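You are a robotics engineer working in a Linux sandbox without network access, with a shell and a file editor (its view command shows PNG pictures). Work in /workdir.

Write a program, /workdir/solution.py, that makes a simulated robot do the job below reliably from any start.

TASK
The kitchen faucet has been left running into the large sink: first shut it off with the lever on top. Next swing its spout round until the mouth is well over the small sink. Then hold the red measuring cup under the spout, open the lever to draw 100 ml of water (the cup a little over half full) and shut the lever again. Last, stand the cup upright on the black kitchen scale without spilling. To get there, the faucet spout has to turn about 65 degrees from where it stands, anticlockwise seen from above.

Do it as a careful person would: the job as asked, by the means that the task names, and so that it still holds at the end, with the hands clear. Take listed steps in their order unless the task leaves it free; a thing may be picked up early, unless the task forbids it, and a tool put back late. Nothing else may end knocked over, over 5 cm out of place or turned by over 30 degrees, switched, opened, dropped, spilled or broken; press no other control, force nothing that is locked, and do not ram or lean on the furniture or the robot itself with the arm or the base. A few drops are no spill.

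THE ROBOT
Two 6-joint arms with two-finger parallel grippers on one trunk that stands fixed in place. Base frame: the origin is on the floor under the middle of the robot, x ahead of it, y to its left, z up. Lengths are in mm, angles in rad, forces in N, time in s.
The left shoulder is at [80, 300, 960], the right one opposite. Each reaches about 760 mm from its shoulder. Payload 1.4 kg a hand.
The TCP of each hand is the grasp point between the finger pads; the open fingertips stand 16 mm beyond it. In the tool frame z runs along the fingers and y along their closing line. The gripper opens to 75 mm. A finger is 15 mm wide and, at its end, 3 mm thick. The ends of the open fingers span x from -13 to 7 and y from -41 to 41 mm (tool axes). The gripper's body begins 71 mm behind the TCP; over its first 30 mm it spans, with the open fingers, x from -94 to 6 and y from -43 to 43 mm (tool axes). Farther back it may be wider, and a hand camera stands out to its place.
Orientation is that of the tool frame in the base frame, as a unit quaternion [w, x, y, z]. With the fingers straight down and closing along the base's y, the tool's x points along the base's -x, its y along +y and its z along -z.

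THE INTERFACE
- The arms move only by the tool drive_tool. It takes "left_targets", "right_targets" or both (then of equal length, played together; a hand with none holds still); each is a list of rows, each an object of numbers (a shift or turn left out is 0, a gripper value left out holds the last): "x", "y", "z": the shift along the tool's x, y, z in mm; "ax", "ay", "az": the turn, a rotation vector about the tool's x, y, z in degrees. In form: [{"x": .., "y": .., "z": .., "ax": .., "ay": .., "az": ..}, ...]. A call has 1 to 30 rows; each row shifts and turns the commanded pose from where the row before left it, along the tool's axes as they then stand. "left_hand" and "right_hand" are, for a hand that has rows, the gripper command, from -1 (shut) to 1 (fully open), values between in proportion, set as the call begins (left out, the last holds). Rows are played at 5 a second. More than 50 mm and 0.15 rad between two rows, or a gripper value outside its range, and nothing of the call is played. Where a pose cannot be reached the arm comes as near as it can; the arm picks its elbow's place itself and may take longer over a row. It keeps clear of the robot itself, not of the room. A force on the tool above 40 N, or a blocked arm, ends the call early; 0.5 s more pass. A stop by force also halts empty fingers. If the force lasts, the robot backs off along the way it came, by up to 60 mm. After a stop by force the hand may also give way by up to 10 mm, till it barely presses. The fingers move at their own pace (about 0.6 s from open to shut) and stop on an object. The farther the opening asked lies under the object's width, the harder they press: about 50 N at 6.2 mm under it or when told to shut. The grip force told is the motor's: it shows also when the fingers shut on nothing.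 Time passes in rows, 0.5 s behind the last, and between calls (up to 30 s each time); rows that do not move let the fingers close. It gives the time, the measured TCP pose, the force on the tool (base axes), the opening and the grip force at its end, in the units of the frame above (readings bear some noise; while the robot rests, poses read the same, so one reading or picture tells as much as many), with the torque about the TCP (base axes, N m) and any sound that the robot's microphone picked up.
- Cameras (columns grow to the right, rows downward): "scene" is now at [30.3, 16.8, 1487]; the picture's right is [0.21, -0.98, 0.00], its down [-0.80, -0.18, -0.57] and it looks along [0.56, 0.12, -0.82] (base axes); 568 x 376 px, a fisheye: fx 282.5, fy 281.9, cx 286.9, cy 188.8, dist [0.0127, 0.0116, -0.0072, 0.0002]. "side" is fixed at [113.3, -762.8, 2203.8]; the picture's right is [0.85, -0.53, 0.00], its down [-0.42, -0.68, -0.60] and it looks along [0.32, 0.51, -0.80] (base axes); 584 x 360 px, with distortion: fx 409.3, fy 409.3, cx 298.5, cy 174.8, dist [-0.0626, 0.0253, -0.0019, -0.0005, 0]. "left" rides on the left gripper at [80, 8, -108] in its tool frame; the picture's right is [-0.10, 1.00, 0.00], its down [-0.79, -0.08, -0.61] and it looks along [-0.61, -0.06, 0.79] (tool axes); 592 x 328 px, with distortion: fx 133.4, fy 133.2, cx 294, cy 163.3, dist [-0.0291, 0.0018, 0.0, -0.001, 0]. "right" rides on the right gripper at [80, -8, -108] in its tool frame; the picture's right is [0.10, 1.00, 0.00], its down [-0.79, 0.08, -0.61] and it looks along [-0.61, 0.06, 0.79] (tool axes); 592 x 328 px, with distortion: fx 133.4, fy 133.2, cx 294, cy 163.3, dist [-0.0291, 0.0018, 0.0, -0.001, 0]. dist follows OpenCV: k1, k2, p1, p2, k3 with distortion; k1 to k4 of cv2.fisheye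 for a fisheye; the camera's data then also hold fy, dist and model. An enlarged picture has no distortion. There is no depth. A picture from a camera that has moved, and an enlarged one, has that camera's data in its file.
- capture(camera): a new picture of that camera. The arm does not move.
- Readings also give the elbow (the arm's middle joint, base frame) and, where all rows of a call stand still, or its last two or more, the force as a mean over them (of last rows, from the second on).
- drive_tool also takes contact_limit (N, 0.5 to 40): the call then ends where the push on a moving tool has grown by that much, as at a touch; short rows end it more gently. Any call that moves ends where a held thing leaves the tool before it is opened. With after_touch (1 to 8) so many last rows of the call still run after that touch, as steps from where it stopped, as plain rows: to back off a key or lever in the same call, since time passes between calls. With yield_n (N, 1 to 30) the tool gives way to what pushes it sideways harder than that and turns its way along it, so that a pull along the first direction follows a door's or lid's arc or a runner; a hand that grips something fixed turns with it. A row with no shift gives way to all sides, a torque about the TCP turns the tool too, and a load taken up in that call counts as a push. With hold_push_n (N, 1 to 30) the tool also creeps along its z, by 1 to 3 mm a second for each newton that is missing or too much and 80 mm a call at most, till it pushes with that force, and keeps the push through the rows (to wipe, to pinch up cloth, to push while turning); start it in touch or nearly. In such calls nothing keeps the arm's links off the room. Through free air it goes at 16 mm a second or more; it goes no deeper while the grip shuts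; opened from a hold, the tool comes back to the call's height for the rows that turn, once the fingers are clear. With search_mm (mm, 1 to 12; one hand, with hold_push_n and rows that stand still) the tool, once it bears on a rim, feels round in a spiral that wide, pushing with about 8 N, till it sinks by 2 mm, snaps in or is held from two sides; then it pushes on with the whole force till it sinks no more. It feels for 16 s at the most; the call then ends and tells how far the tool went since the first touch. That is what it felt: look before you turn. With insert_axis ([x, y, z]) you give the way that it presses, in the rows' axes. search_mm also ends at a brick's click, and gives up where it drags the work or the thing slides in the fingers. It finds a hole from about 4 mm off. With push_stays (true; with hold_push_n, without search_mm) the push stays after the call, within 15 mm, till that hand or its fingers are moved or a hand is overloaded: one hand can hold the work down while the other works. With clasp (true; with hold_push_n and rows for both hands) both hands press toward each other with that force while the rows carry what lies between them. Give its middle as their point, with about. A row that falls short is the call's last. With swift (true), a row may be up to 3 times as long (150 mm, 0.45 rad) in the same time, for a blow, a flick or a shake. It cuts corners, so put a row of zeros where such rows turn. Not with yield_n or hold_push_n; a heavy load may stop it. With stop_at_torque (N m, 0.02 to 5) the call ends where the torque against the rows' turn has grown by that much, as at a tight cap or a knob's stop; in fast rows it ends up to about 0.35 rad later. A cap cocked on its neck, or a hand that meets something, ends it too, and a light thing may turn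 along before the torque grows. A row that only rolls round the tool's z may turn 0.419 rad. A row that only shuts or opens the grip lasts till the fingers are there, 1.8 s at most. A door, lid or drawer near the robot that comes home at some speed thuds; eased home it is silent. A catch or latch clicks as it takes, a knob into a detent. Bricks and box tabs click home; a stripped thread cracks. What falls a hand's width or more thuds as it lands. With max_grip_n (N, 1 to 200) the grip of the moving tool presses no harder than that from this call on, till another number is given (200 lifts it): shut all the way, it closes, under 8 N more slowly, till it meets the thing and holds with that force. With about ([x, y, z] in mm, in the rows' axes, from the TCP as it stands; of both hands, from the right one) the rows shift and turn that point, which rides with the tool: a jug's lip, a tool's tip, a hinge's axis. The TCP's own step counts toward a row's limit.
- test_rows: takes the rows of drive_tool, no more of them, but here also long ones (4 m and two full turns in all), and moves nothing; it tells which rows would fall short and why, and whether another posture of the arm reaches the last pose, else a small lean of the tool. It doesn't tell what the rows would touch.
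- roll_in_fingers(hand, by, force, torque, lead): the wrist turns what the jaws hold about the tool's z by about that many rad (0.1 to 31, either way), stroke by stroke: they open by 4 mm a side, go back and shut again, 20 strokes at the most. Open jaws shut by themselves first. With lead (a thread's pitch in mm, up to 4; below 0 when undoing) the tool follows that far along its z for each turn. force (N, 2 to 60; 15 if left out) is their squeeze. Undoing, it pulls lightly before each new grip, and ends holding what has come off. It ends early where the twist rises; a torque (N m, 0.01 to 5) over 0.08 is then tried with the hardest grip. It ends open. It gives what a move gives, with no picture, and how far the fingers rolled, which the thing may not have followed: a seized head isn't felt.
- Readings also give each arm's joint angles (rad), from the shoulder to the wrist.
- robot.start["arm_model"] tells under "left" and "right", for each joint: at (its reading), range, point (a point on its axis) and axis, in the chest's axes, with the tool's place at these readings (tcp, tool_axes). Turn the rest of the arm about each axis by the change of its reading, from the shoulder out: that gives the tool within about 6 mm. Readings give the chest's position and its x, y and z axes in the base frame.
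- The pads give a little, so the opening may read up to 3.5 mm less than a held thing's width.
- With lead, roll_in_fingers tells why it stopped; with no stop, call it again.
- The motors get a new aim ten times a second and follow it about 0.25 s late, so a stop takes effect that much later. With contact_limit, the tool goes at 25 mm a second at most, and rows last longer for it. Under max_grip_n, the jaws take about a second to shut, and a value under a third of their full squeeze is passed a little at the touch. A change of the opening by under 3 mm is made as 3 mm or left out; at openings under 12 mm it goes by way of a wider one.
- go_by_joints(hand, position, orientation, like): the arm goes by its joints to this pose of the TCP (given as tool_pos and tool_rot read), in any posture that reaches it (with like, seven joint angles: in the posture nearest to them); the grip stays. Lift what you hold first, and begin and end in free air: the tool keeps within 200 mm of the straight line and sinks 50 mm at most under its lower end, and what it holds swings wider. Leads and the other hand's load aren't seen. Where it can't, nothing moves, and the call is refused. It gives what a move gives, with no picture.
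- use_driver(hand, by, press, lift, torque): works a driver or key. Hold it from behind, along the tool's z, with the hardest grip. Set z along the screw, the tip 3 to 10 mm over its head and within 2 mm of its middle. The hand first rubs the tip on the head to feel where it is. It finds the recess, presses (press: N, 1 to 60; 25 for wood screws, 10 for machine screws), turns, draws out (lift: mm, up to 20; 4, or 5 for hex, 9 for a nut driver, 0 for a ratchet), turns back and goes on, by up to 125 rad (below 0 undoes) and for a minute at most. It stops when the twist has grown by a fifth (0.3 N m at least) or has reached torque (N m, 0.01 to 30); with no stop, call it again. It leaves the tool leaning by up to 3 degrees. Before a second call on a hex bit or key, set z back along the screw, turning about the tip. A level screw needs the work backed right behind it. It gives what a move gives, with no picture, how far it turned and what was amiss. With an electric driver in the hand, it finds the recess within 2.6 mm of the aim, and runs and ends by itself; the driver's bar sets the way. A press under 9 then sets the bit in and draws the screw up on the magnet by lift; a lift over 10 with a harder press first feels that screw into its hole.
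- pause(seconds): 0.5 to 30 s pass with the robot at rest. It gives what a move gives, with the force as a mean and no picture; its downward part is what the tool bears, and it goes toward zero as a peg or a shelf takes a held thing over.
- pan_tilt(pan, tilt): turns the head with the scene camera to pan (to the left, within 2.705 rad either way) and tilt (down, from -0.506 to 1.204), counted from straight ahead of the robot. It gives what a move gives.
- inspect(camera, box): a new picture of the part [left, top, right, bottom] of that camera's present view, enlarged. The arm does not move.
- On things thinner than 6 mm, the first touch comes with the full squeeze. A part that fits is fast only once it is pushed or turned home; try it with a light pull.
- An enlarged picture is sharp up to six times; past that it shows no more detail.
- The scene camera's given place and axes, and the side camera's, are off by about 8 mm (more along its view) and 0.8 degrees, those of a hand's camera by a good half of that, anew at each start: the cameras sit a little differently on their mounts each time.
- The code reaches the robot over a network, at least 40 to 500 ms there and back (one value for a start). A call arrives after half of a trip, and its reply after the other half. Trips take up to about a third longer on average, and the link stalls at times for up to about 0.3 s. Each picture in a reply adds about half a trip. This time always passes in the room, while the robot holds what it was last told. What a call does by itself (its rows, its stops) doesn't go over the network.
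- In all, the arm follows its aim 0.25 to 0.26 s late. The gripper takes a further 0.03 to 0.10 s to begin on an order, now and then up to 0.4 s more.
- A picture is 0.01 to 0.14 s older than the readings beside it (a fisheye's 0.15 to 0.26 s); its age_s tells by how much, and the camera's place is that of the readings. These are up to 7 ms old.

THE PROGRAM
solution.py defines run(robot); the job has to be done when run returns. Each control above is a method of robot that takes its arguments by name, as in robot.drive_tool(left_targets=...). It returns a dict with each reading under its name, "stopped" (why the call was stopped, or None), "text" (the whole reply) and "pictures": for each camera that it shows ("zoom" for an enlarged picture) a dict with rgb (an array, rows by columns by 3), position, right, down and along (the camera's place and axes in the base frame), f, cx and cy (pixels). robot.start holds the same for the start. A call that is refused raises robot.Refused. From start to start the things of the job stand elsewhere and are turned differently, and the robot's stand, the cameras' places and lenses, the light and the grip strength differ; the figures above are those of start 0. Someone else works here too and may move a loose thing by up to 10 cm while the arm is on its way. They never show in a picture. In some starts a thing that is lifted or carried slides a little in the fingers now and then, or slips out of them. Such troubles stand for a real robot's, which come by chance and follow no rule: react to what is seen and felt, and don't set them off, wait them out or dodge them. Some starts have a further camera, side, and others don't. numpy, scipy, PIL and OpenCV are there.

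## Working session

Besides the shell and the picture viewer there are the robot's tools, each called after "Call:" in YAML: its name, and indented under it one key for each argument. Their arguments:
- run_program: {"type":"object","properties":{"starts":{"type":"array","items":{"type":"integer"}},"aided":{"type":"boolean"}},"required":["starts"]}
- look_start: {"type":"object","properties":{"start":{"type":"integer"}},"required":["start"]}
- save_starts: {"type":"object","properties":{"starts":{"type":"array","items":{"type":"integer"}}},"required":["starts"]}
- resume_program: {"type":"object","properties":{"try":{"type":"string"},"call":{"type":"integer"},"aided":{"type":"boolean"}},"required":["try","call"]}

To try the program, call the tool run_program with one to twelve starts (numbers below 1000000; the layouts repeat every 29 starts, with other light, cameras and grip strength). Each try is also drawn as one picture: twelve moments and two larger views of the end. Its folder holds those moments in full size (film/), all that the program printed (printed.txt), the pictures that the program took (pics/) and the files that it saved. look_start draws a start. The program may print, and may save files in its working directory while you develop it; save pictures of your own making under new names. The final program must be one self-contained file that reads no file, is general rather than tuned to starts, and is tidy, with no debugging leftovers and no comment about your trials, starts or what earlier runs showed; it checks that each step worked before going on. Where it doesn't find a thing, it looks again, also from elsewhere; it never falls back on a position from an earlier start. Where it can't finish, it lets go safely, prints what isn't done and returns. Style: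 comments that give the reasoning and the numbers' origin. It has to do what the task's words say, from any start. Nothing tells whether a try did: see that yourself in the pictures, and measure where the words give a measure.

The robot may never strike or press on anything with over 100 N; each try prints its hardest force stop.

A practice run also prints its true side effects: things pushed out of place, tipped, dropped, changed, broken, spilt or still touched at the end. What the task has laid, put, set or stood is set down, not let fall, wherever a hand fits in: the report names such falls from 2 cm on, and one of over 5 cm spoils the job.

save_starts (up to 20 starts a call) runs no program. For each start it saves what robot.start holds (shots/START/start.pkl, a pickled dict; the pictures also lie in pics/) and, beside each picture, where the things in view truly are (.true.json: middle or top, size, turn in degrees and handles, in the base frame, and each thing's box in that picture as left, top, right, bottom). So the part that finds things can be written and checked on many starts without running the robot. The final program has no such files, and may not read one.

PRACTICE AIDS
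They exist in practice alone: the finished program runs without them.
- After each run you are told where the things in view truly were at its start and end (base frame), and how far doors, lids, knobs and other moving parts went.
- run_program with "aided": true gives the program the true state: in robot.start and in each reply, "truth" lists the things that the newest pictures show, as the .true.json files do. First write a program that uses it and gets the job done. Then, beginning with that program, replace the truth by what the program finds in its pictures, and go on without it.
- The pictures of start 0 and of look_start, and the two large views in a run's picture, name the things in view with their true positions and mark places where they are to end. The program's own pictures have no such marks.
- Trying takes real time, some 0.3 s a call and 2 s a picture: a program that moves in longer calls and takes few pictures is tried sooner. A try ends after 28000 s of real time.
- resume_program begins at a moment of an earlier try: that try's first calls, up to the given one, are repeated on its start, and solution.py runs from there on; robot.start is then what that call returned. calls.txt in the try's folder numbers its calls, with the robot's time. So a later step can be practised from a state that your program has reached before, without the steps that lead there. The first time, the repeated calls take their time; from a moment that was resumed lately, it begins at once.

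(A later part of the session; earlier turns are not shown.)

Call:
run_program:
  starts: [200,201,202,203,204,205,206,207,208,209,210,211]

```text
start 200: the program ran to its end; ended at 263 s after 224 calls; force stops 0; side effects: none; picture: runs/034_start200/film.png
truly, at the start (base frame, mm): faucet lever middle [789.0, 250.0, 1071.0], turned to 20.0 degrees (shut 0.0, open 32.0); faucet spout middle [693.0, 291.0, 1029.0], turned to -22.0 degrees (shut -22.0, open 62.0); measuring cup middle [451.0, -299.0, 949.0], turned 146.0 degrees; kitchen scale pan top [568.0, -441.0, 928.0], turned -90.0 degrees; kitchen scale tare button middle [464.0, -496.0, 929.0], slid to -0.0 (shut 0.0, open 2.0); kitchen scale middle [550.0, -441.0, 919.0], turned -90.0 degrees; lime peel middle [435.0, -817.0, 923.0], turned 15.0 degrees
truly, at the end (base frame, mm): faucet lever middle [782.0, 250.0, 1064.0], turned to 0.0 degrees (shut 0.0, open 32.0); faucet spout middle [716.0, 174.0, 1029.0], turned to 43.7 degrees (shut -22.0, open 62.0); measuring cup middle [565.0, -443.0, 967.0], turned 130.0 degrees; kitchen scale pan top [568.0, -441.0, 928.0], turned -90.0 degrees; kitchen scale tare button middle [464.0, -496.0, 929.0], slid to -0.0 (shut 0.0, open 2.0); kitchen scale middle [550.0, -441.0, 919.0], turned -90.0 degrees
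truly, parts that move: faucet lever turns from 0 (shut) to 32 (open) degrees: 20 at the start, -0 to 20 on the way, 0 at the end; faucet spout turns from -22 (shut) to 62 (open) degrees: -22 at the start, -22 to 43.7 on the way, 43.7 at the end; kitchen scale tare button slides from 0 (shut) to 2 (open) mm: -0 at the start, -0 to -0 on the way, -0 at the end; blind vane seventeen turns from 0 (shut) to 70 (open) degrees: 0 at the start, 0 to 0 on the way, 0 at the end; blind vane eighteen turns from 0 (shut) to 70 (open) degrees: 0 at the start, 0 to 0 on the way, 0 at the end; blind vane sixteen turns from 0 (shut) to 70 (open) degrees: 0 at the start, 0 to 0 on the way, 0 at the end; sponge drawer slides from 0 (shut) to 390 (open) mm: 0 at the start, 0 to 0 on the way, 0 at the end
the cup holds 29 ml
the cup holds 83 ml
the cup holds 98 ml
done: the cup stands on the scale with about 98 ml

start 201: the program ran to its end; ended at 235 s after 220 calls; force stops 0; side effects: none; picture: runs/034_start201/film.png
truly, at the start (base frame, mm): faucet lever middle [739.0, 250.0, 1071.0], turned to 20.0 degrees (shut 0.0, open 32.0); faucet spout middle [643.0, 291.0, 1029.0], turned to -22.0 degrees (shut -22.0, open 62.0); measuring cup middle [602.0, -192.0, 949.0], turned -100.0 degrees; kitchen scale pan top [591.0, -380.0, 928.0], turned -90.0 degrees; kitchen scale tare button middle [487.0, -435.0, 929.0], slid to -0.0 (shut 0.0, open 2.0); kitchen scale middle [573.0, -380.0, 919.0], turned -90.0 degrees; lime peel middle [385.0, -817.0, 923.0], turned 15.0 degrees; dessert plate middle [385.0, -850.0, 920.0], turned 0.0 degrees; sponge drawer middle [492.0, -415.0, 675.0], slid to 0.0 (shut 0.0, open 390.0); orange peel middle [359.0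, -865.0, 923.0], turned 14.0 degrees
truly, at the end (base frame, mm): faucet lever middle [732.0, 250.0, 1064.0], turned to 0.0 degrees (shut 0.0, open 32.0); faucet spout middle [664.0, 176.0, 1029.0], turned to 42.7 degrees (shut -22.0, open 62.0); measuring cup middle [587.0, -381.0, 967.0], turned -118.0 degrees; kitchen scale pan top [591.0, -380.0, 928.0], turned -90.0 degrees; kitchen scale tare button middle [487.0, -435.0, 929.0], slid to -0.0 (shut 0.0, open 2.0); kitchen scale middle [573.0, -380.0, 919.0], turned -90.0 degrees; lime peel middle [385.0, -817.0, 923.0], turned 15.0 degrees
truly, parts that move: faucet lever turns from 0 (shut) to 32 (open) degrees: 20 at the start, -0 to 20 on the way, 0 at the end; faucet spout turns from -22 (shut) to 62 (open) degrees: -22 at the start, -22 to 42.7 on the way, 42.7 at the end; kitchen scale tare button slides from 0 (shut) to 2 (open) mm: -0 at the start, -0 to -0 on the way, -0 at the end; sponge drawer slides from 0 (shut) to 390 (open) mm: 0 at the start, 0 to 0 on the way, 0 at the end; blind vane seventeen turns from 0 (shut) to 70 (open) degrees: 0 at the start, 0 to 0 on the way, 0 at the end; blind vane eighteen turns from 0 (shut) to 70 (open) degrees: 0 at the start, 0 to 0 on the way, 0 at the end; blind vane sixteen turns from 0 (shut) to 70 (open) degrees: 0 at the start, 0 to 0 on the way, 0 at the end; disposal switch turns from 0 (shut) to 36 (open) degrees: -0 at the start, -0 to -0 on the way, -0 at the end
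the cup holds 25 ml
the cup holds 88 ml
the cup holds 101 ml
done: the cup stands on the scale with about 101 ml

start 202: the program ran to its end; ended at 256 s after 209 calls; force stops 0; side effects: none; picture: runs/034_start202/film.png
truly, at the start (base frame, mm): faucet lever middle [789.0, 250.0, 1071.0], turned to 20.0 degrees (shut 0.0, open 32.0); faucet spout middle [693.0, 291.0, 1029.0], turned to -22.0 degrees (shut -22.0, open 62.0); measuring cup middle [404.0, -305.0, 949.0], turned -143.0 degrees; kitchen scale pan top [568.0, -501.0, 928.0], turned -90.0 degrees; kitchen scale tare button middle [464.0, -556.0, 929.0], slid to -0.0 (shut 0.0, open 2.0); kitchen scale middle [550.0, -501.0, 919.0], turned -90.0 degrees; lime peel middle [435.0, -817.0, 923.0], turned 15.0 degrees; dessert plate middle [435.0, -850.0, 920.0], turned 0.0 degrees; orange peel middle [409.0, -865.0, 923.0], turned 14.0 degrees
truly, at the end (base frame, mm): faucet lever middle [782.0, 250.0, 1064.0], turned to 0.0 degrees (shut 0.0, open 32.0); faucet spout middle [713.0, 177.0, 1029.0], turned to 42.0 degrees (shut -22.0, open 62.0); measuring cup middle [404.0, -305.0, 949.0], turned -143.0 degrees; kitchen scale pan top [568.0, -501.0, 928.0], turned -90.0 degrees; sponge middle [785.0, 610.0, 925.0]
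truly, parts that move: faucet lever turns from 0 (shut) to 32 (open) degrees: 20 at the start, -0 to 20 on the way, 0 at the end; faucet spout turns from -22 (shut) to 62 (open) degrees: -22 at the start, -22 to 42 on the way, 42 at the end; kitchen scale tare button slides from 0 (shut) to 2 (open) mm: -0 at the start, -0 to -0 on the way, -0 at the end; blind vane seventeen turns from 0 (shut) to 70 (open) degrees: 0 at the start, 0 to 0 on the way, 0 at the end; blind vane eighteen turns from 0 (shut) to 70 (open) degrees: 0 at the start, 0 to 0 on the way, 0 at the end; blind vane sixteen turns from 0 (shut) to 70 (open) degrees: 0 at the start, 0 to 0 on the way, 0 at the end
trouble: Trouble("the cup can't be gripped")
trouble: Trouble("the cup can't be gripped")
trouble: Trouble("the cup can't be gripped")
trouble: Trouble("the cup can't be gripped")
not done: draw 100 ml and stand the cup on the scale

start 203: the program ran to its end; ended at 314 s after 222 calls; force stops 0; side effects: none; picture: runs/034_start203/film.png
truly, at the start (base frame, mm): faucet lever middle [839.0, 250.0, 1071.0], turned to 20.0 degrees (shut 0.0, open 32.0); faucet spout middle [743.0, 291.0, 1029.0], turned to -22.0 degrees (shut -22.0, open 62.0); measuring cup middle [582.0, -193.0, 949.0], turned -49.0 degrees; kitchen scale pan top [618.0, -456.0, 928.0], turned -90.0 degrees; kitchen scale tare button middle [514.0, -511.0, 929.0], slid to -0.0 (shut 0.0, open 2.0); kitchen scale middle [600.0, -456.0, 919.0], turned -90.0 degrees; sponge drawer middle [592.0, -415.0, 675.0], slid to 0.0 (shut 0.0, open 390.0)
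truly, at the end (base frame, mm): faucet lever middle [832.0, 250.0, 1064.0], turned to 0.0 degrees (shut 0.0, open 32.0); faucet spout middle [765.0, 175.0, 1029.0], turned to 43.2 degrees (shut -22.0, open 62.0); measuring cup middle [614.0, -457.0, 967.0], turned -77.0 degrees; kitchen scale pan top [618.0, -456.0, 928.0], turned -90.0 degrees; kitchen scale tare button middle [514.0, -511.0, 929.0], slid to -0.0 (shut 0.0, open 2.0); kitchen scale middle [600.0, -456.0, 919.0], turned -90.0 degrees
truly, parts that move: faucet lever turns from 0 (shut) to 32 (open) degrees: 20 at the start, -0 to 20 on the way, 0 at the end; faucet spout turns from -22 (shut) to 62 (open) degrees: -22 at the start, -22 to 43.2 on the way, 43.2 at the end; kitchen scale tare button slides from 0 (shut) to 2 (open) mm: -0 at the start, -0 to -0 on the way, -0 at the end; sponge drawer slides from 0 (shut) to 390 (open) mm: 0 at the start, 0 to 0 on the way, 0 at the end; blind vane seventeen turns from 0 (shut) to 70 (open) degrees: 0 at the start, 0 to 0 on the way, 0 at the end; blind vane eighteen turns from 0 (shut) to 70 (open) degrees: 0 at the start, 0 to 0 on the way, 0 at the end; blind vane sixteen turns from 0 (shut) to 70 (open) degrees: 0 at the start, 0 to 0 on the way, 0 at the end; disposal switch turns from 0 (shut) to 36 (open) degrees: -0 at the start, -0 to -0 on the way, -0 at the end
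the cup holds 24 ml
the cup holds 82 ml
the cup holds 100 ml
done: the cup stands on the scale with about 100 ml

start 204: the program ran to its end; ended at 362 s after 233 calls; force stops 0; side effects: none; picture: runs/034_start204/film.png
truly, at the start (base frame, mm): faucet lever middle [789.0, 250.0, 1071.0], turned to 20.0 degrees (shut 0.0, open 32.0); faucet spout middle [693.0, 291.0, 1029.0], turned to -22.0 degrees (shut -22.0, open 62.0); measuring cup middle [492.0, -209.0, 949.0], turned -138.0 degrees; kitchen scale pan top [568.0, -429.0, 928.0], turned -90.0 degrees; kitchen scale tare button middle [464.0, -484.0, 929.0], slid to -0.0 (shut 0.0, open 2.0); kitchen scale middle [550.0, -429.0, 919.0], turned -90.0 degrees; lime peel middle [435.0, -817.0, 923.0], turned 15.0 degrees; dessert plate middle [435.0, -850.0, 920.0], turned 0.0 degrees
truly, at the end (base frame, mm): faucet lever middle [782.0, 250.0, 1064.0], turned to 0.0 degrees (shut 0.0, open 32.0); faucet spout middle [714.0, 176.0, 1029.0], turned to 42.8 degrees (shut -22.0, open 62.0); measuring cup middle [566.0, -430.0, 967.0], turned -155.0 degrees; kitchen scale pan top [568.0, -429.0, 928.0], turned -90.0 degrees; kitchen scale tare button middle [464.0, -484.0, 929.0], slid to -0.0 (shut 0.0, open 2.0); kitchen scale middle [550.0, -429.0, 919.0], turned -90.0 degrees; lime peel middle [435.0, -817.0, 923.0], turned 15.0 degrees
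truly, parts that move: faucet lever turns from 0 (shut) to 32 (open) degrees: 20 at the start, -0 to 20 on the way, 0 at the end; faucet spout turns from -22 (shut) to 62 (open) degrees: -22 at the start, -22 to 42.8 on the way, 42.8 at the end; kitchen scale tare button slides from 0 (shut) to 2 (open) mm: -0 at the start, -0 to -0 on the way, -0 at the end; blind vane seventeen turns from 0 (shut) to 70 (open) degrees: 0 at the start, 0 to 0 on the way, 0 at the end; blind vane eighteen turns from 0 (shut) to 70 (open) degrees: 0 at the start, 0 to 0 on the way, 0 at the end; blind vane sixteen turns from 0 (shut) to 70 (open) degrees: 0 at the start, 0 to 0 on the way, 0 at the end; sponge drawer slides from 0 (shut) to 390 (open) mm: 0 at the start, 0 to 0 on the way, 0 at the end; disposal switch turns from 0 (shut) to 36 (open) degrees: -0 at the start, -0 to -0 on the way, -0 at the end
the cup holds 34 ml
the cup holds 83 ml
the cup holds 101 ml
done: the cup stands on the scale with about 101 ml

start 205: the program ran to its end; ended at 417 s after 285 calls; force stops 0; side effects: none; picture: runs/034_start205/film.png
truly, at the start (base frame, mm): faucet lever middle [839.0, 250.0, 1071.0], turned to 20.0 degrees (shut 0.0, open 32.0); faucet spout middle [743.0, 291.0, 1029.0], turned to -22.0 degrees (shut -22.0, open 62.0); measuring cup middle [517.0, -234.0, 949.0], turned -97.0 degrees; kitchen scale pan top [576.0, -380.0, 928.0], turned -90.0 degrees; kitchen scale tare button middle [472.0, -435.0, 929.0], slid to -0.0 (shut 0.0, open 2.0); kitchen scale middle [558.0, -380.0, 919.0], turned -90.0 degrees; sponge drawer middle [592.0, -415.0, 675.0], slid to 0.0 (shut 0.0, open 390.0)
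truly, at the end (base frame, mm): faucet lever middle [832.0, 250.0, 1064.0], turned to -0.0 degrees (shut 0.0, open 32.0); faucet spout middle [764.0, 176.0, 1029.0], turned to 42.6 degrees (shut -22.0, open 62.0); measuring cup middle [571.0, -384.0, 967.0], turned -116.0 degrees; kitchen scale pan top [576.0, -380.0, 928.0], turned -90.0 degrees; kitchen scale tare button middle [472.0, -435.0, 929.0], slid to -0.0 (shut 0.0, open 2.0); kitchen scale middle [558.0, -380.0, 919.0], turned -90.0 degrees
truly, parts that move: faucet lever turns from 0 (shut) to 32 (open) degrees: 20 at the start, -0 to 20 on the way, -0 at the end; faucet spout turns from -22 (shut) to 62 (open) degrees: -22 at the start, -22 to 42.6 on the way, 42.6 at the end; kitchen scale tare button slides from 0 (shut) to 2 (open) mm: -0 at the start, -0 to -0 on the way, -0 at the end; sponge drawer slides from 0 (shut) to 390 (open) mm: 0 at the start, 0 to 0 on the way, 0 at the end; blind vane seventeen turns from 0 (shut) to 70 (open) degrees: 0 at the start, 0 to 0 on the way, 0 at the end; blind vane eighteen turns from 0 (shut) to 70 (open) degrees: 0 at the start, 0 to 0 on the way, 0 at the end; blind vane sixteen turns from 0 (shut) to 70 (open) degrees: 0 at the start, 0 to 0 on the way, 0 at the end; blind vane nineteen turns from 0 (shut) to 70 (open) degrees: 0 at the start, 0 to 0 on the way, 0 at the end
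the cup holds 42 ml
the cup holds 77 ml
the cup holds 107 ml
done: the cup stands on the scale with about 107 ml

start 206: the program ran to its end; ended at 282 s after 217 calls; force stops 0; side effects: none; picture: runs/034_start206/film.png
truly, at the start (base frame, mm): faucet lever middle [789.0, 250.0, 1071.0], turned to 20.0 degrees (shut 0.0, open 32.0); faucet spout middle [693.0, 291.0, 1029.0], turned to -22.0 degrees (shut -22.0, open 62.0); measuring cup middle [502.0, -221.0, 949.0], turned -180.0 degrees; kitchen scale pan top [645.0, -380.0, 928.0], turned -90.0 degrees; kitchen scale tare button middle [541.0, -435.0, 929.0], slid to -0.0 (shut 0.0, open 2.0); sponge drawer middle [542.0, -415.0, 675.0], slid to 0.0 (shut 0.0, open 390.0); kitchen scale middle [627.0, -380.0, 919.0], turned -90.0 degrees
truly, at the end (base frame, mm): faucet lever middle [782.0, 250.0, 1064.0], turned to -0.0 degrees (shut 0.0, open 32.0); faucet spout middle [715.0, 175.0, 1029.0], turned to 42.9 degrees (shut -22.0, open 62.0); measuring cup middle [646.0, -379.0, 967.0], turned 170.0 degrees; kitchen scale pan top [645.0, -380.0, 928.0], turned -90.0 degrees; kitchen scale tare button middle [541.0, -435.0, 929.0], slid to -0.0 (shut 0.0, open 2.0); kitchen scale middle [627.0, -380.0, 919.0], turned -90.0 degrees; lime peel middle [435.0, -817.0, 923.0], turned 15.0 degrees
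truly, parts that move: faucet lever turns from 0 (shut) to 32 (open) degrees: 20 at the start, -0 to 20 on the way, -0 at the end; faucet spout turns from -22 (shut) to 62 (open) degrees: -22 at the start, -22 to 42.9 on the way, 42.9 at the end; kitchen scale tare button slides from 0 (shut) to 2 (open) mm: -0 at the start, -0 to -0 on the way, -0 at the end; sponge drawer slides from 0 (shut) to 390 (open) mm: 0 at the start, 0 to 0 on the way, 0 at the end; blind vane seventeen turns from 0 (shut) to 70 (open) degrees: 0 at the start, 0 to 0 on the way, 0 at the end; blind vane eighteen turns from 0 (shut) to 70 (open) degrees: 0 at the start, 0 to 0 on the way, 0 at the end; blind vane sixteen turns from 0 (shut) to 70 (open) degrees: 0 at the start, 0 to 0 on the way, 0 at the end; disposal switch turns from 0 (shut) to 36 (open) degrees: -0 at the start, -0 to -0 on the way, -0 at the end
the cup holds 35 ml
the cup holds 80 ml
the cup holds 103 ml
done: the cup stands on the scale with about 103 ml

start 207: the program ran to its end; ended at 275 s after 222 calls; force stops 0; side effects: none; picture: runs/034_start207/film.png
truly, at the start (base frame, mm): faucet lever middle [789.0, 250.0, 1071.0], turned to 20.0 degrees (shut 0.0, open 32.0); faucet spout middle [693.0, 291.0, 1029.0], turned to -22.0 degrees (shut -22.0, open 62.0); measuring cup middle [407.0, -208.0, 949.0], turned 54.0 degrees; kitchen scale pan top [479.0, -380.0, 928.0], turned -90.0 degrees; kitchen scale tare button middle [375.0, -435.0, 929.0], slid to -0.0 (shut 0.0, open 2.0); kitchen scale middle [461.0, -380.0, 919.0], turned -90.0 degrees; lime peel middle [435.0, -817.0, 923.0], turned 15.0 degrees
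truly, at the end (base frame, mm): faucet lever middle [782.0, 250.0, 1064.0], turned to 0.0 degrees (shut 0.0, open 32.0); faucet spout middle [713.0, 178.0, 1029.0], turned to 41.3 degrees (shut -22.0, open 62.0); measuring cup middle [484.0, -383.0, 967.0], turned 28.0 degrees; kitchen scale pan top [479.0, -380.0, 928.0], turned -90.0 degrees; kitchen scale tare button middle [375.0, -435.0, 929.0], slid to -0.0 (shut 0.0, open 2.0); kitchen scale middle [461.0, -380.0, 919.0], turned -90.0 degrees; lime peel middle [435.0, -817.0, 923.0], turned 15.0 degrees
truly, parts that move: faucet lever turns from 0 (shut) to 32 (open) degrees: 20 at the start, -0 to 20 on the way, 0 at the end; faucet spout turns from -22 (shut) to 62 (open) degrees: -22 at the start, -22 to 41.3 on the way, 41.3 at the end; kitchen scale tare button slides from 0 (shut) to 2 (open) mm: -0 at the start, -0 to -0 on the way, -0 at the end; blind vane seventeen turns from 0 (shut) to 70 (open) degrees: 0 at the start, 0 to 0 on the way, 0 at the end; blind vane eighteen turns from 0 (shut) to 70 (open) degrees: 0 at the start, 0 to 0 on the way, 0 at the end; blind vane sixteen turns from 0 (shut) to 70 (open) degrees: 0 at the start, 0 to 0 on the way, 0 at the end; sponge drawer slides from 0 (shut) to 390 (open) mm: 0 at the start, 0 to 0 on the way, 0 at the end
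the cup holds 28 ml
the cup holds 84 ml
the cup holds 101 ml
done: the cup stands on the scale with about 101 ml

start 208: the program ran to its end; ended at 231 s after 217 calls; force stops 0; side effects: none; picture: runs/034_start208/film.png
truly, at the start (base frame, mm): faucet lever middle [789.0, 250.0, 1071.0], turned to 20.0 degrees (shut 0.0, open 32.0); faucet spout middle [693.0, 291.0, 1029.0], turned to -22.0 degrees (shut -22.0, open 62.0); measuring cup middle [521.0, -224.0, 949.0], turned 143.0 degrees; kitchen scale pan top [655.0, -380.0, 928.0], turned -90.0 degrees; kitchen scale tare button middle [551.0, -435.0, 929.0], slid to -0.0 (shut 0.0, open 2.0); lime peel middle [435.0, -817.0, 923.0], turned 15.0 degrees; kitchen scale middle [637.0, -380.0, 919.0], turned -90.0 degrees; dessert plate middle [435.0, -850.0, 920.0], turned 0.0 degrees; orange peel middle [409.0, -865.0, 923.0], turned 14.0 degrees
truly, at the end (base frame, mm): faucet lever middle [782.0, 250.0, 1064.0], turned to 0.0 degrees (shut 0.0, open 32.0); faucet spout middle [714.0, 176.0, 1029.0], turned to 42.2 degrees (shut -22.0, open 62.0); measuring cup middle [658.0, -383.0, 967.0], turned 131.0 degrees; kitchen scale pan top [655.0, -380.0, 928.0], turned -90.0 degrees; kitchen scale tare button middle [551.0, -435.0, 929.0], slid to -0.0 (shut 0.0, open 2.0); kitchen scale middle [637.0, -380.0, 919.0], turned -90.0 degrees
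truly, parts that move: faucet lever turns from 0 (shut) to 32 (open) degrees: 20 at the start, -0 to 20 on the way, 0 at the end; faucet spout turns from -22 (shut) to 62 (open) degrees: -22 at the start, -22 to 42.2 on the way, 42.2 at the end; kitchen scale tare button slides from 0 (shut) to 2 (open) mm: -0 at the start, -0 to -0 on the way, -0 at the end; blind vane seventeen turns from 0 (shut) to 70 (open) degrees: 0 at the start, 0 to 0 on the way, 0 at the end; blind vane eighteen turns from 0 (shut) to 70 (open) degrees: 0 at the start, 0 to 0 on the way, 0 at the end; blind vane sixteen turns from 0 (shut) to 70 (open) degrees: 0 at the start, 0 to 0 on the way, 0 at the end; blind vane nineteen turns from 0 (shut) to 70 (open) degrees: 0 at the start, 0 to 0 on the way, 0 at the end; sponge drawer slides from 0 (shut) to 390 (open) mm: 0 at the start, 0 to 0 on the way, 0 at the end
the cup holds 26 ml
the cup holds 88 ml
the cup holds 100 ml
done: the cup stands on the scale with about 100 ml

start 209: the program ran to its end; ended at 236 s after 219 calls; force stops 0; side effects: none; picture: runs/034_start209/film.png
truly, at the start (base frame, mm): faucet lever middle [789.0, 250.0, 1071.0], turned to 20.0 degrees (shut 0.0, open 32.0); faucet spout middle [693.0, 291.0, 1029.0], turned to -22.0 degrees (shut -22.0, open 62.0); measuring cup middle [679.0, -206.0, 949.0], turned 127.0 degrees; kitchen scale pan top [644.0, -380.0, 928.0], turned -90.0 degrees; kitchen scale middle [626.0, -380.0, 919.0], turned -90.0 degrees; lime peel middle [435.0, -817.0, 923.0], turned 15.0 degrees; dessert plate middle [435.0, -850.0, 920.0], turned 0.0 degrees; orange peel middle [409.0, -865.0, 923.0], turned 14.0 degrees
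truly, at the end (base frame, mm): faucet lever middle [782.0, 250.0, 1064.0], turned to 0.0 degrees (shut 0.0, open 32.0); faucet spout middle [715.0, 175.0, 1029.0], turned to 42.9 degrees (shut -22.0, open 62.0); measuring cup middle [644.0, -384.0, 967.0], turned 102.0 degrees; kitchen scale pan top [644.0, -380.0, 928.0], turned -90.0 degrees; kitchen scale tare button middle [540.0, -435.0, 929.0], slid to -0.0 (shut 0.0, open 2.0); kitchen scale middle [626.0, -380.0, 919.0], turned -90.0 degrees; lime peel middle [435.0, -817.0, 923.0], turned 15.0 degrees
truly, parts that move: faucet lever turns from 0 (shut) to 32 (open) degrees: 20 at the start, -0 to 20 on the way, 0 at the end; faucet spout turns from -22 (shut) to 62 (open) degrees: -22 at the start, -22 to 42.9 on the way, 42.9 at the end; kitchen scale tare button slides from 0 (shut) to 2 (open) mm: -0 at the start, -0 to -0 on the way, -0 at the end; blind vane seventeen turns from 0 (shut) to 70 (open) degrees: 0 at the start, 0 to 0 on the way, 0 at the end; blind vane eighteen turns from 0 (shut) to 70 (open) degrees: 0 at the start, 0 to 0 on the way, 0 at the end; blind vane sixteen turns from 0 (shut) to 70 (open) degrees: 0 at the start, 0 to 0 on the way, 0 at the end; disposal switch turns from 0 (shut) to 36 (open) degrees: -0 at the start, -0 to -0 on the way, -0 at the end; sponge drawer slides from 0 (shut) to 390 (open) mm: 0 at the start, 0 to 0 on the way, 0 at the end
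the cup holds 32 ml
the cup holds 82 ml
the cup holds 96 ml
done: the cup stands on the scale with about 96 ml

start 210: the program ran to its end; ended at 270 s after 217 calls; force stops 0; side effects: none; picture: runs/034_start210/film.png
truly, at the start (base frame, mm): faucet lever middle [789.0, 200.0, 1071.0], turned to 20.0 degrees (shut 0.0, open 32.0); faucet spout middle [693.0, 241.0, 1029.0], turned to -22.0 degrees (shut -22.0, open 62.0); measuring cup middle [575.0, -289.0, 949.0], turned -178.0 degrees; kitchen scale pan top [568.0, -490.0, 928.0], turned -90.0 degrees; kitchen scale tare button middle [464.0, -545.0, 929.0], slid to -0.0 (shut 0.0, open 2.0); kitchen scale middle [550.0, -490.0, 919.0], turned -90.0 degrees
truly, at the end (base frame, mm): faucet lever middle [782.0, 200.0, 1064.0], turned to 0.0 degrees (shut 0.0, open 32.0); faucet spout middle [714.0, 126.0, 1029.0], turned to 42.3 degrees (shut -22.0, open 62.0); measuring cup middle [565.0, -492.0, 967.0], turned 160.0 degrees; kitchen scale pan top [568.0, -490.0, 928.0], turned -90.0 degrees; kitchen scale tare button middle [464.0, -545.0, 929.0], slid to -0.0 (shut 0.0, open 2.0); kitchen scale middle [550.0, -490.0, 919.0], turned -90.0 degrees
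truly, parts that move: faucet lever turns from 0 (shut) to 32 (open) degrees: 20 at the start, -0 to 20 on the way, 0 at the end; faucet spout turns from -22 (shut) to 62 (open) degrees: -22 at the start, -22 to 42.3 on the way, 42.3 at the end; kitchen scale tare button slides from 0 (shut) to 2 (open) mm: -0 at the start, -0 to -0 on the way, -0 at the end; blind vane seventeen turns from 0 (shut) to 70 (open) degrees: 0 at the start, 0 to 0 on the way, 0 at the end; blind vane eighteen turns from 0 (shut) to 70 (open) degrees: 0 at the start, 0 to 0 on the way, 0 at the end; blind vane sixteen turns from 0 (shut) to 70 (open) degrees: 0 at the start, 0 to 0 on the way, 0 at the end; sponge drawer slides from 0 (shut) to 390 (open) mm: 0 at the start, 0 to 0 on the way, 0 at the end; disposal switch turns from 0 (shut) to 36 (open) degrees: -0 at the start, -0 to -0 on the way, -0 at the end
the cup holds 30 ml
the cup holds 88 ml
the cup holds 101 ml
done: the cup stands on the scale with about 101 ml

start 211: the program ran to its end; ended at 246 s after 223 calls; force stops 0; side effects: none; picture: runs/034_start211/film.png
truly, at the start (base frame, mm): faucet lever middle [789.0, 250.0, 1071.0], turned to 20.0 degrees (shut 0.0, open 32.0); faucet spout middle [693.0, 291.0, 1029.0], turned to -22.0 degrees (shut -22.0, open 62.0); measuring cup middle [629.0, -184.0, 949.0], turned -179.0 degrees; kitchen scale pan top [605.0, -380.0, 928.0], turned -90.0 degrees; kitchen scale tare button middle [501.0, -435.0, 929.0], slid to -0.0 (shut 0.0, open 2.0); kitchen scale middle [587.0, -380.0, 919.0], turned -90.0 degrees; lime peel middle [435.0, -817.0, 923.0], turned 15.0 degrees
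truly, at the end (base frame, mm): faucet lever middle [782.0, 250.0, 1064.0], turned to 0.0 degrees (shut 0.0, open 32.0); faucet spout middle [715.0, 175.0, 1029.0], turned to 43.2 degrees (shut -22.0, open 62.0); measuring cup middle [604.0, -384.0, 967.0], turned 170.0 degrees; kitchen scale pan top [605.0, -380.0, 928.0], turned -90.0 degrees; kitchen scale tare button middle [501.0, -435.0, 929.0], slid to -0.0 (shut 0.0, open 2.0); kitchen scale middle [587.0, -380.0, 919.0], turned -90.0 degrees; lime peel middle [435.0, -817.0, 923.0], turned 15.0 degrees
truly, parts that move: faucet lever turns from 0 (shut) to 32 (open) degrees: 20 at the start, -0 to 20 on the way, 0 at the end; faucet spout turns from -22 (shut) to 62 (open) degrees: -22 at the start, -22 to 43.2 on the way, 43.2 at the end; kitchen scale tare button slides from 0 (shut) to 2 (open) mm: -0 at the start, -0 to -0 on the way, -0 at the end; blind vane seventeen turns from 0 (shut) to 70 (open) degrees: 0 at the start, 0 to 0 on the way, 0 at the end; blind vane eighteen turns from 0 (shut) to 70 (open) degrees: 0 at the start, 0 to 0 on the way, 0 at the end; blind vane sixteen turns from 0 (shut) to 70 (open) degrees: 0 at the start, 0 to 0 on the way, 0 at the end; sponge drawer slides from 0 (shut) to 390 (open) mm: 0 at the start, 0 to 0 on the way, 0 at the end; disposal switch turns from 0 (shut) to 36 (open) degrees: -0 at the start, -0 to -0 on the way, -0 at the end
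the cup holds 30 ml
the cup holds 84 ml
the cup holds 103 ml
done: the cup stands on the scale with about 103 ml
```

```bash
cd /workdir && ls runs | tail -20 && cat disp2.py && ls runs/034_start202 runs/034_start202/pics && cat runs/034_start202/printed.txt
```

```text
028_start24
029_start20
030_start136
030_start20
031_start136
032_start136
033_start136
033_start165
034_start200
034_start201
034_start202
034_start203
034_start204
034_start205
034_start206
034_start207
034_start208
034_start209
034_start210
034_start211
# crop the scale with its display from the last wide zoom of each run given
import sys,glob,cv2,numpy as np
ims=[]
for r in sys.argv[1:]:
    im=cv2.imread(sorted(glob.glob(r+'/pics/*zoom.png'))[-1]); b,g,rr=im.astype(float).transpose(2,0,1)
    m=((rr>1.7*np.maximum(g,b)+8)&(g-b<0.17*(rr-b))).astype(np.uint8)
    n,l,st,c=cv2.connectedComponentsWithStats(m); x,y=c[1+st[1:,4].argmax()]
    im=cv2.resize(cv2.getRectSubPix(im,(130,130),(float(x+12),float(y+35))),(260,260),interpolation=cv2.INTER_CUBIC)
    cv2.putText(im,r.split('start')[-1],(3,14),0,.5,(0,0,255),2); ims.append(im)
n=min(6,len(ims))
while len(ims)%n: ims.append(ims[0]*0)
cv2.imwrite('v/a.png',np.vstack([np.hstack(ims[i:i+n]) for i in range(0,len(ims),n)]))
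runs/034_start202:
calls.txt
film
film.png
pics
printed.txt
solution.py

runs/034_start202/pics:
000_left.json
000_left.png
000_right.json
000_right.png
000_scene.json
000_scene.png
000_side.json
000_side.png
006_scene.json
006_scene.png
007_left.json
007_left.png
008_zoom.json
008_zoom.png
009_right.json
009_right.png
010_zoom.json
010_zoom.png
012_left.json
012_left.png
013_zoom.json
013_zoom.png
015_left.json
015_left.png
016_zoom.json
016_zoom.png
018_left.json
018_left.png
019_zoom.json
019_zoom.png
023_left.json
023_left.png
024_zoom.json
024_zoom.png
027_left.json
027_left.png
028_zoom.json
028_zoom.png
047_left.json
047_left.png
048_zoom.json
048_zoom.png
049_left.json
049_left.png
050_zoom.json
050_zoom.png
054_scene.json
054_scene.png
055_zoom.json
055_zoom.png
057_left.json
057_left.png
058_zoom.json
058_zoom.png
060_left.json
060_left.png
062_zoom.json
062_zoom.png
064_left.json
064_left.png
065_zoom.json
065_zoom.png
068_left.json
068_left.png
069_zoom.json
069_zoom.png
073_scene.json
073_scene.png
074_zoom.json
074_zoom.png
078_scene.json
078_scene.png
079_zoom.json
079_zoom.png
081_right.json
081_right.png
082_zoom.json
082_zoom.png
086_scene.json
086_scene.png
087_zoom.json
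087_zoom.png
089_right.json
089_right.png
090_zoom.json
090_zoom.png
094_scene.json
094_scene.png
095_zoom.json
095_zoom.png
097_right.json
097_right.png
098_zoom.json
098_zoom.png
099_right.json
099_right.png
100_zoom.json
100_zoom.png
104_scene.json
104_scene.png
105_zoom.json
105_zoom.png
107_right.json
107_right.png
108_zoom.json
108_zoom.png
112_scene.json
112_scene.png
113_zoom.json
113_zoom.png
115_right.json
115_right.png
116_zoom.json
116_zoom.png
120_scene.json
120_scene.png
121_zoom.json
121_zoom.png
123_right.json
123_right.png
124_zoom.json
124_zoom.png
128_scene.json
128_scene.png
129_zoom.json
129_zoom.png
131_right.json
131_right.png
132_zoom.json
132_zoom.png
133_right.json
133_right.png
134_zoom.json
134_zoom.png
138_scene.json
138_scene.png
139_zoom.json
139_zoom.png
141_right.json
141_right.png
142_zoom.json
142_zoom.png
146_scene.json
146_scene.png
147_zoom.json
147_zoom.png
149_right.json
149_right.png
150_zoom.json
150_zoom.png
154_scene.json
154_scene.png
155_zoom.json
155_zoom.png
157_right.json
157_right.png
158_zoom.json
158_zoom.png
162_scene.json
162_scene.png
163_zoom.json
163_zoom.png
165_right.json
165_right.png
166_zoom.json
166_zoom.png
170_scene.json
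170_scene.png
171_zoom.json
171_zoom.png
173_right.json
173_right.png
174_zoom.json
174_zoom.png
178_scene.json
178_scene.png
179_zoom.json
179_zoom.png
181_right.json
181_right.png
182_zoom.json
182_zoom.png
185_scene.json
185_scene.png
186_zoom.json
186_zoom.png
188_right.json
188_right.png
189_zoom.json
189_zoom.png
192_scene.json
192_scene.png
193_zoom.json
193_zoom.png
195_right.json
195_right.png
196_zoom.json
196_zoom.png
199_scene.json
199_scene.png
200_zoom.json
200_zoom.png
202_right.json
202_right.png
203_zoom.json
203_zoom.png
206_scene.json
206_scene.png
207_zoom.json
207_zoom.png
209_right.json
209_right.png
210_zoom.json
210_zoom.png
213_scene.json
213_scene.png
214_zoom.json
214_zoom.png
216_right.json
216_right.png
217_zoom.json
217_zoom.png
220_scene.json
220_scene.png
221_zoom.json
221_zoom.png
223_right.json
223_right.png
224_zoom.json
224_zoom.png
227_scene.json
227_scene.png
228_zoom.json
228_zoom.png
230_right.json
230_right.png
231_zoom.json
231_zoom.png
trouble: Trouble("the cup can't be gripped")
trouble: Trouble("the cup can't be gripped")
trouble: Trouble("the cup can't be gripped")
trouble: Trouble("the cup can't be gripped")
not done: draw 100 ml and stand the cup on the scale
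```

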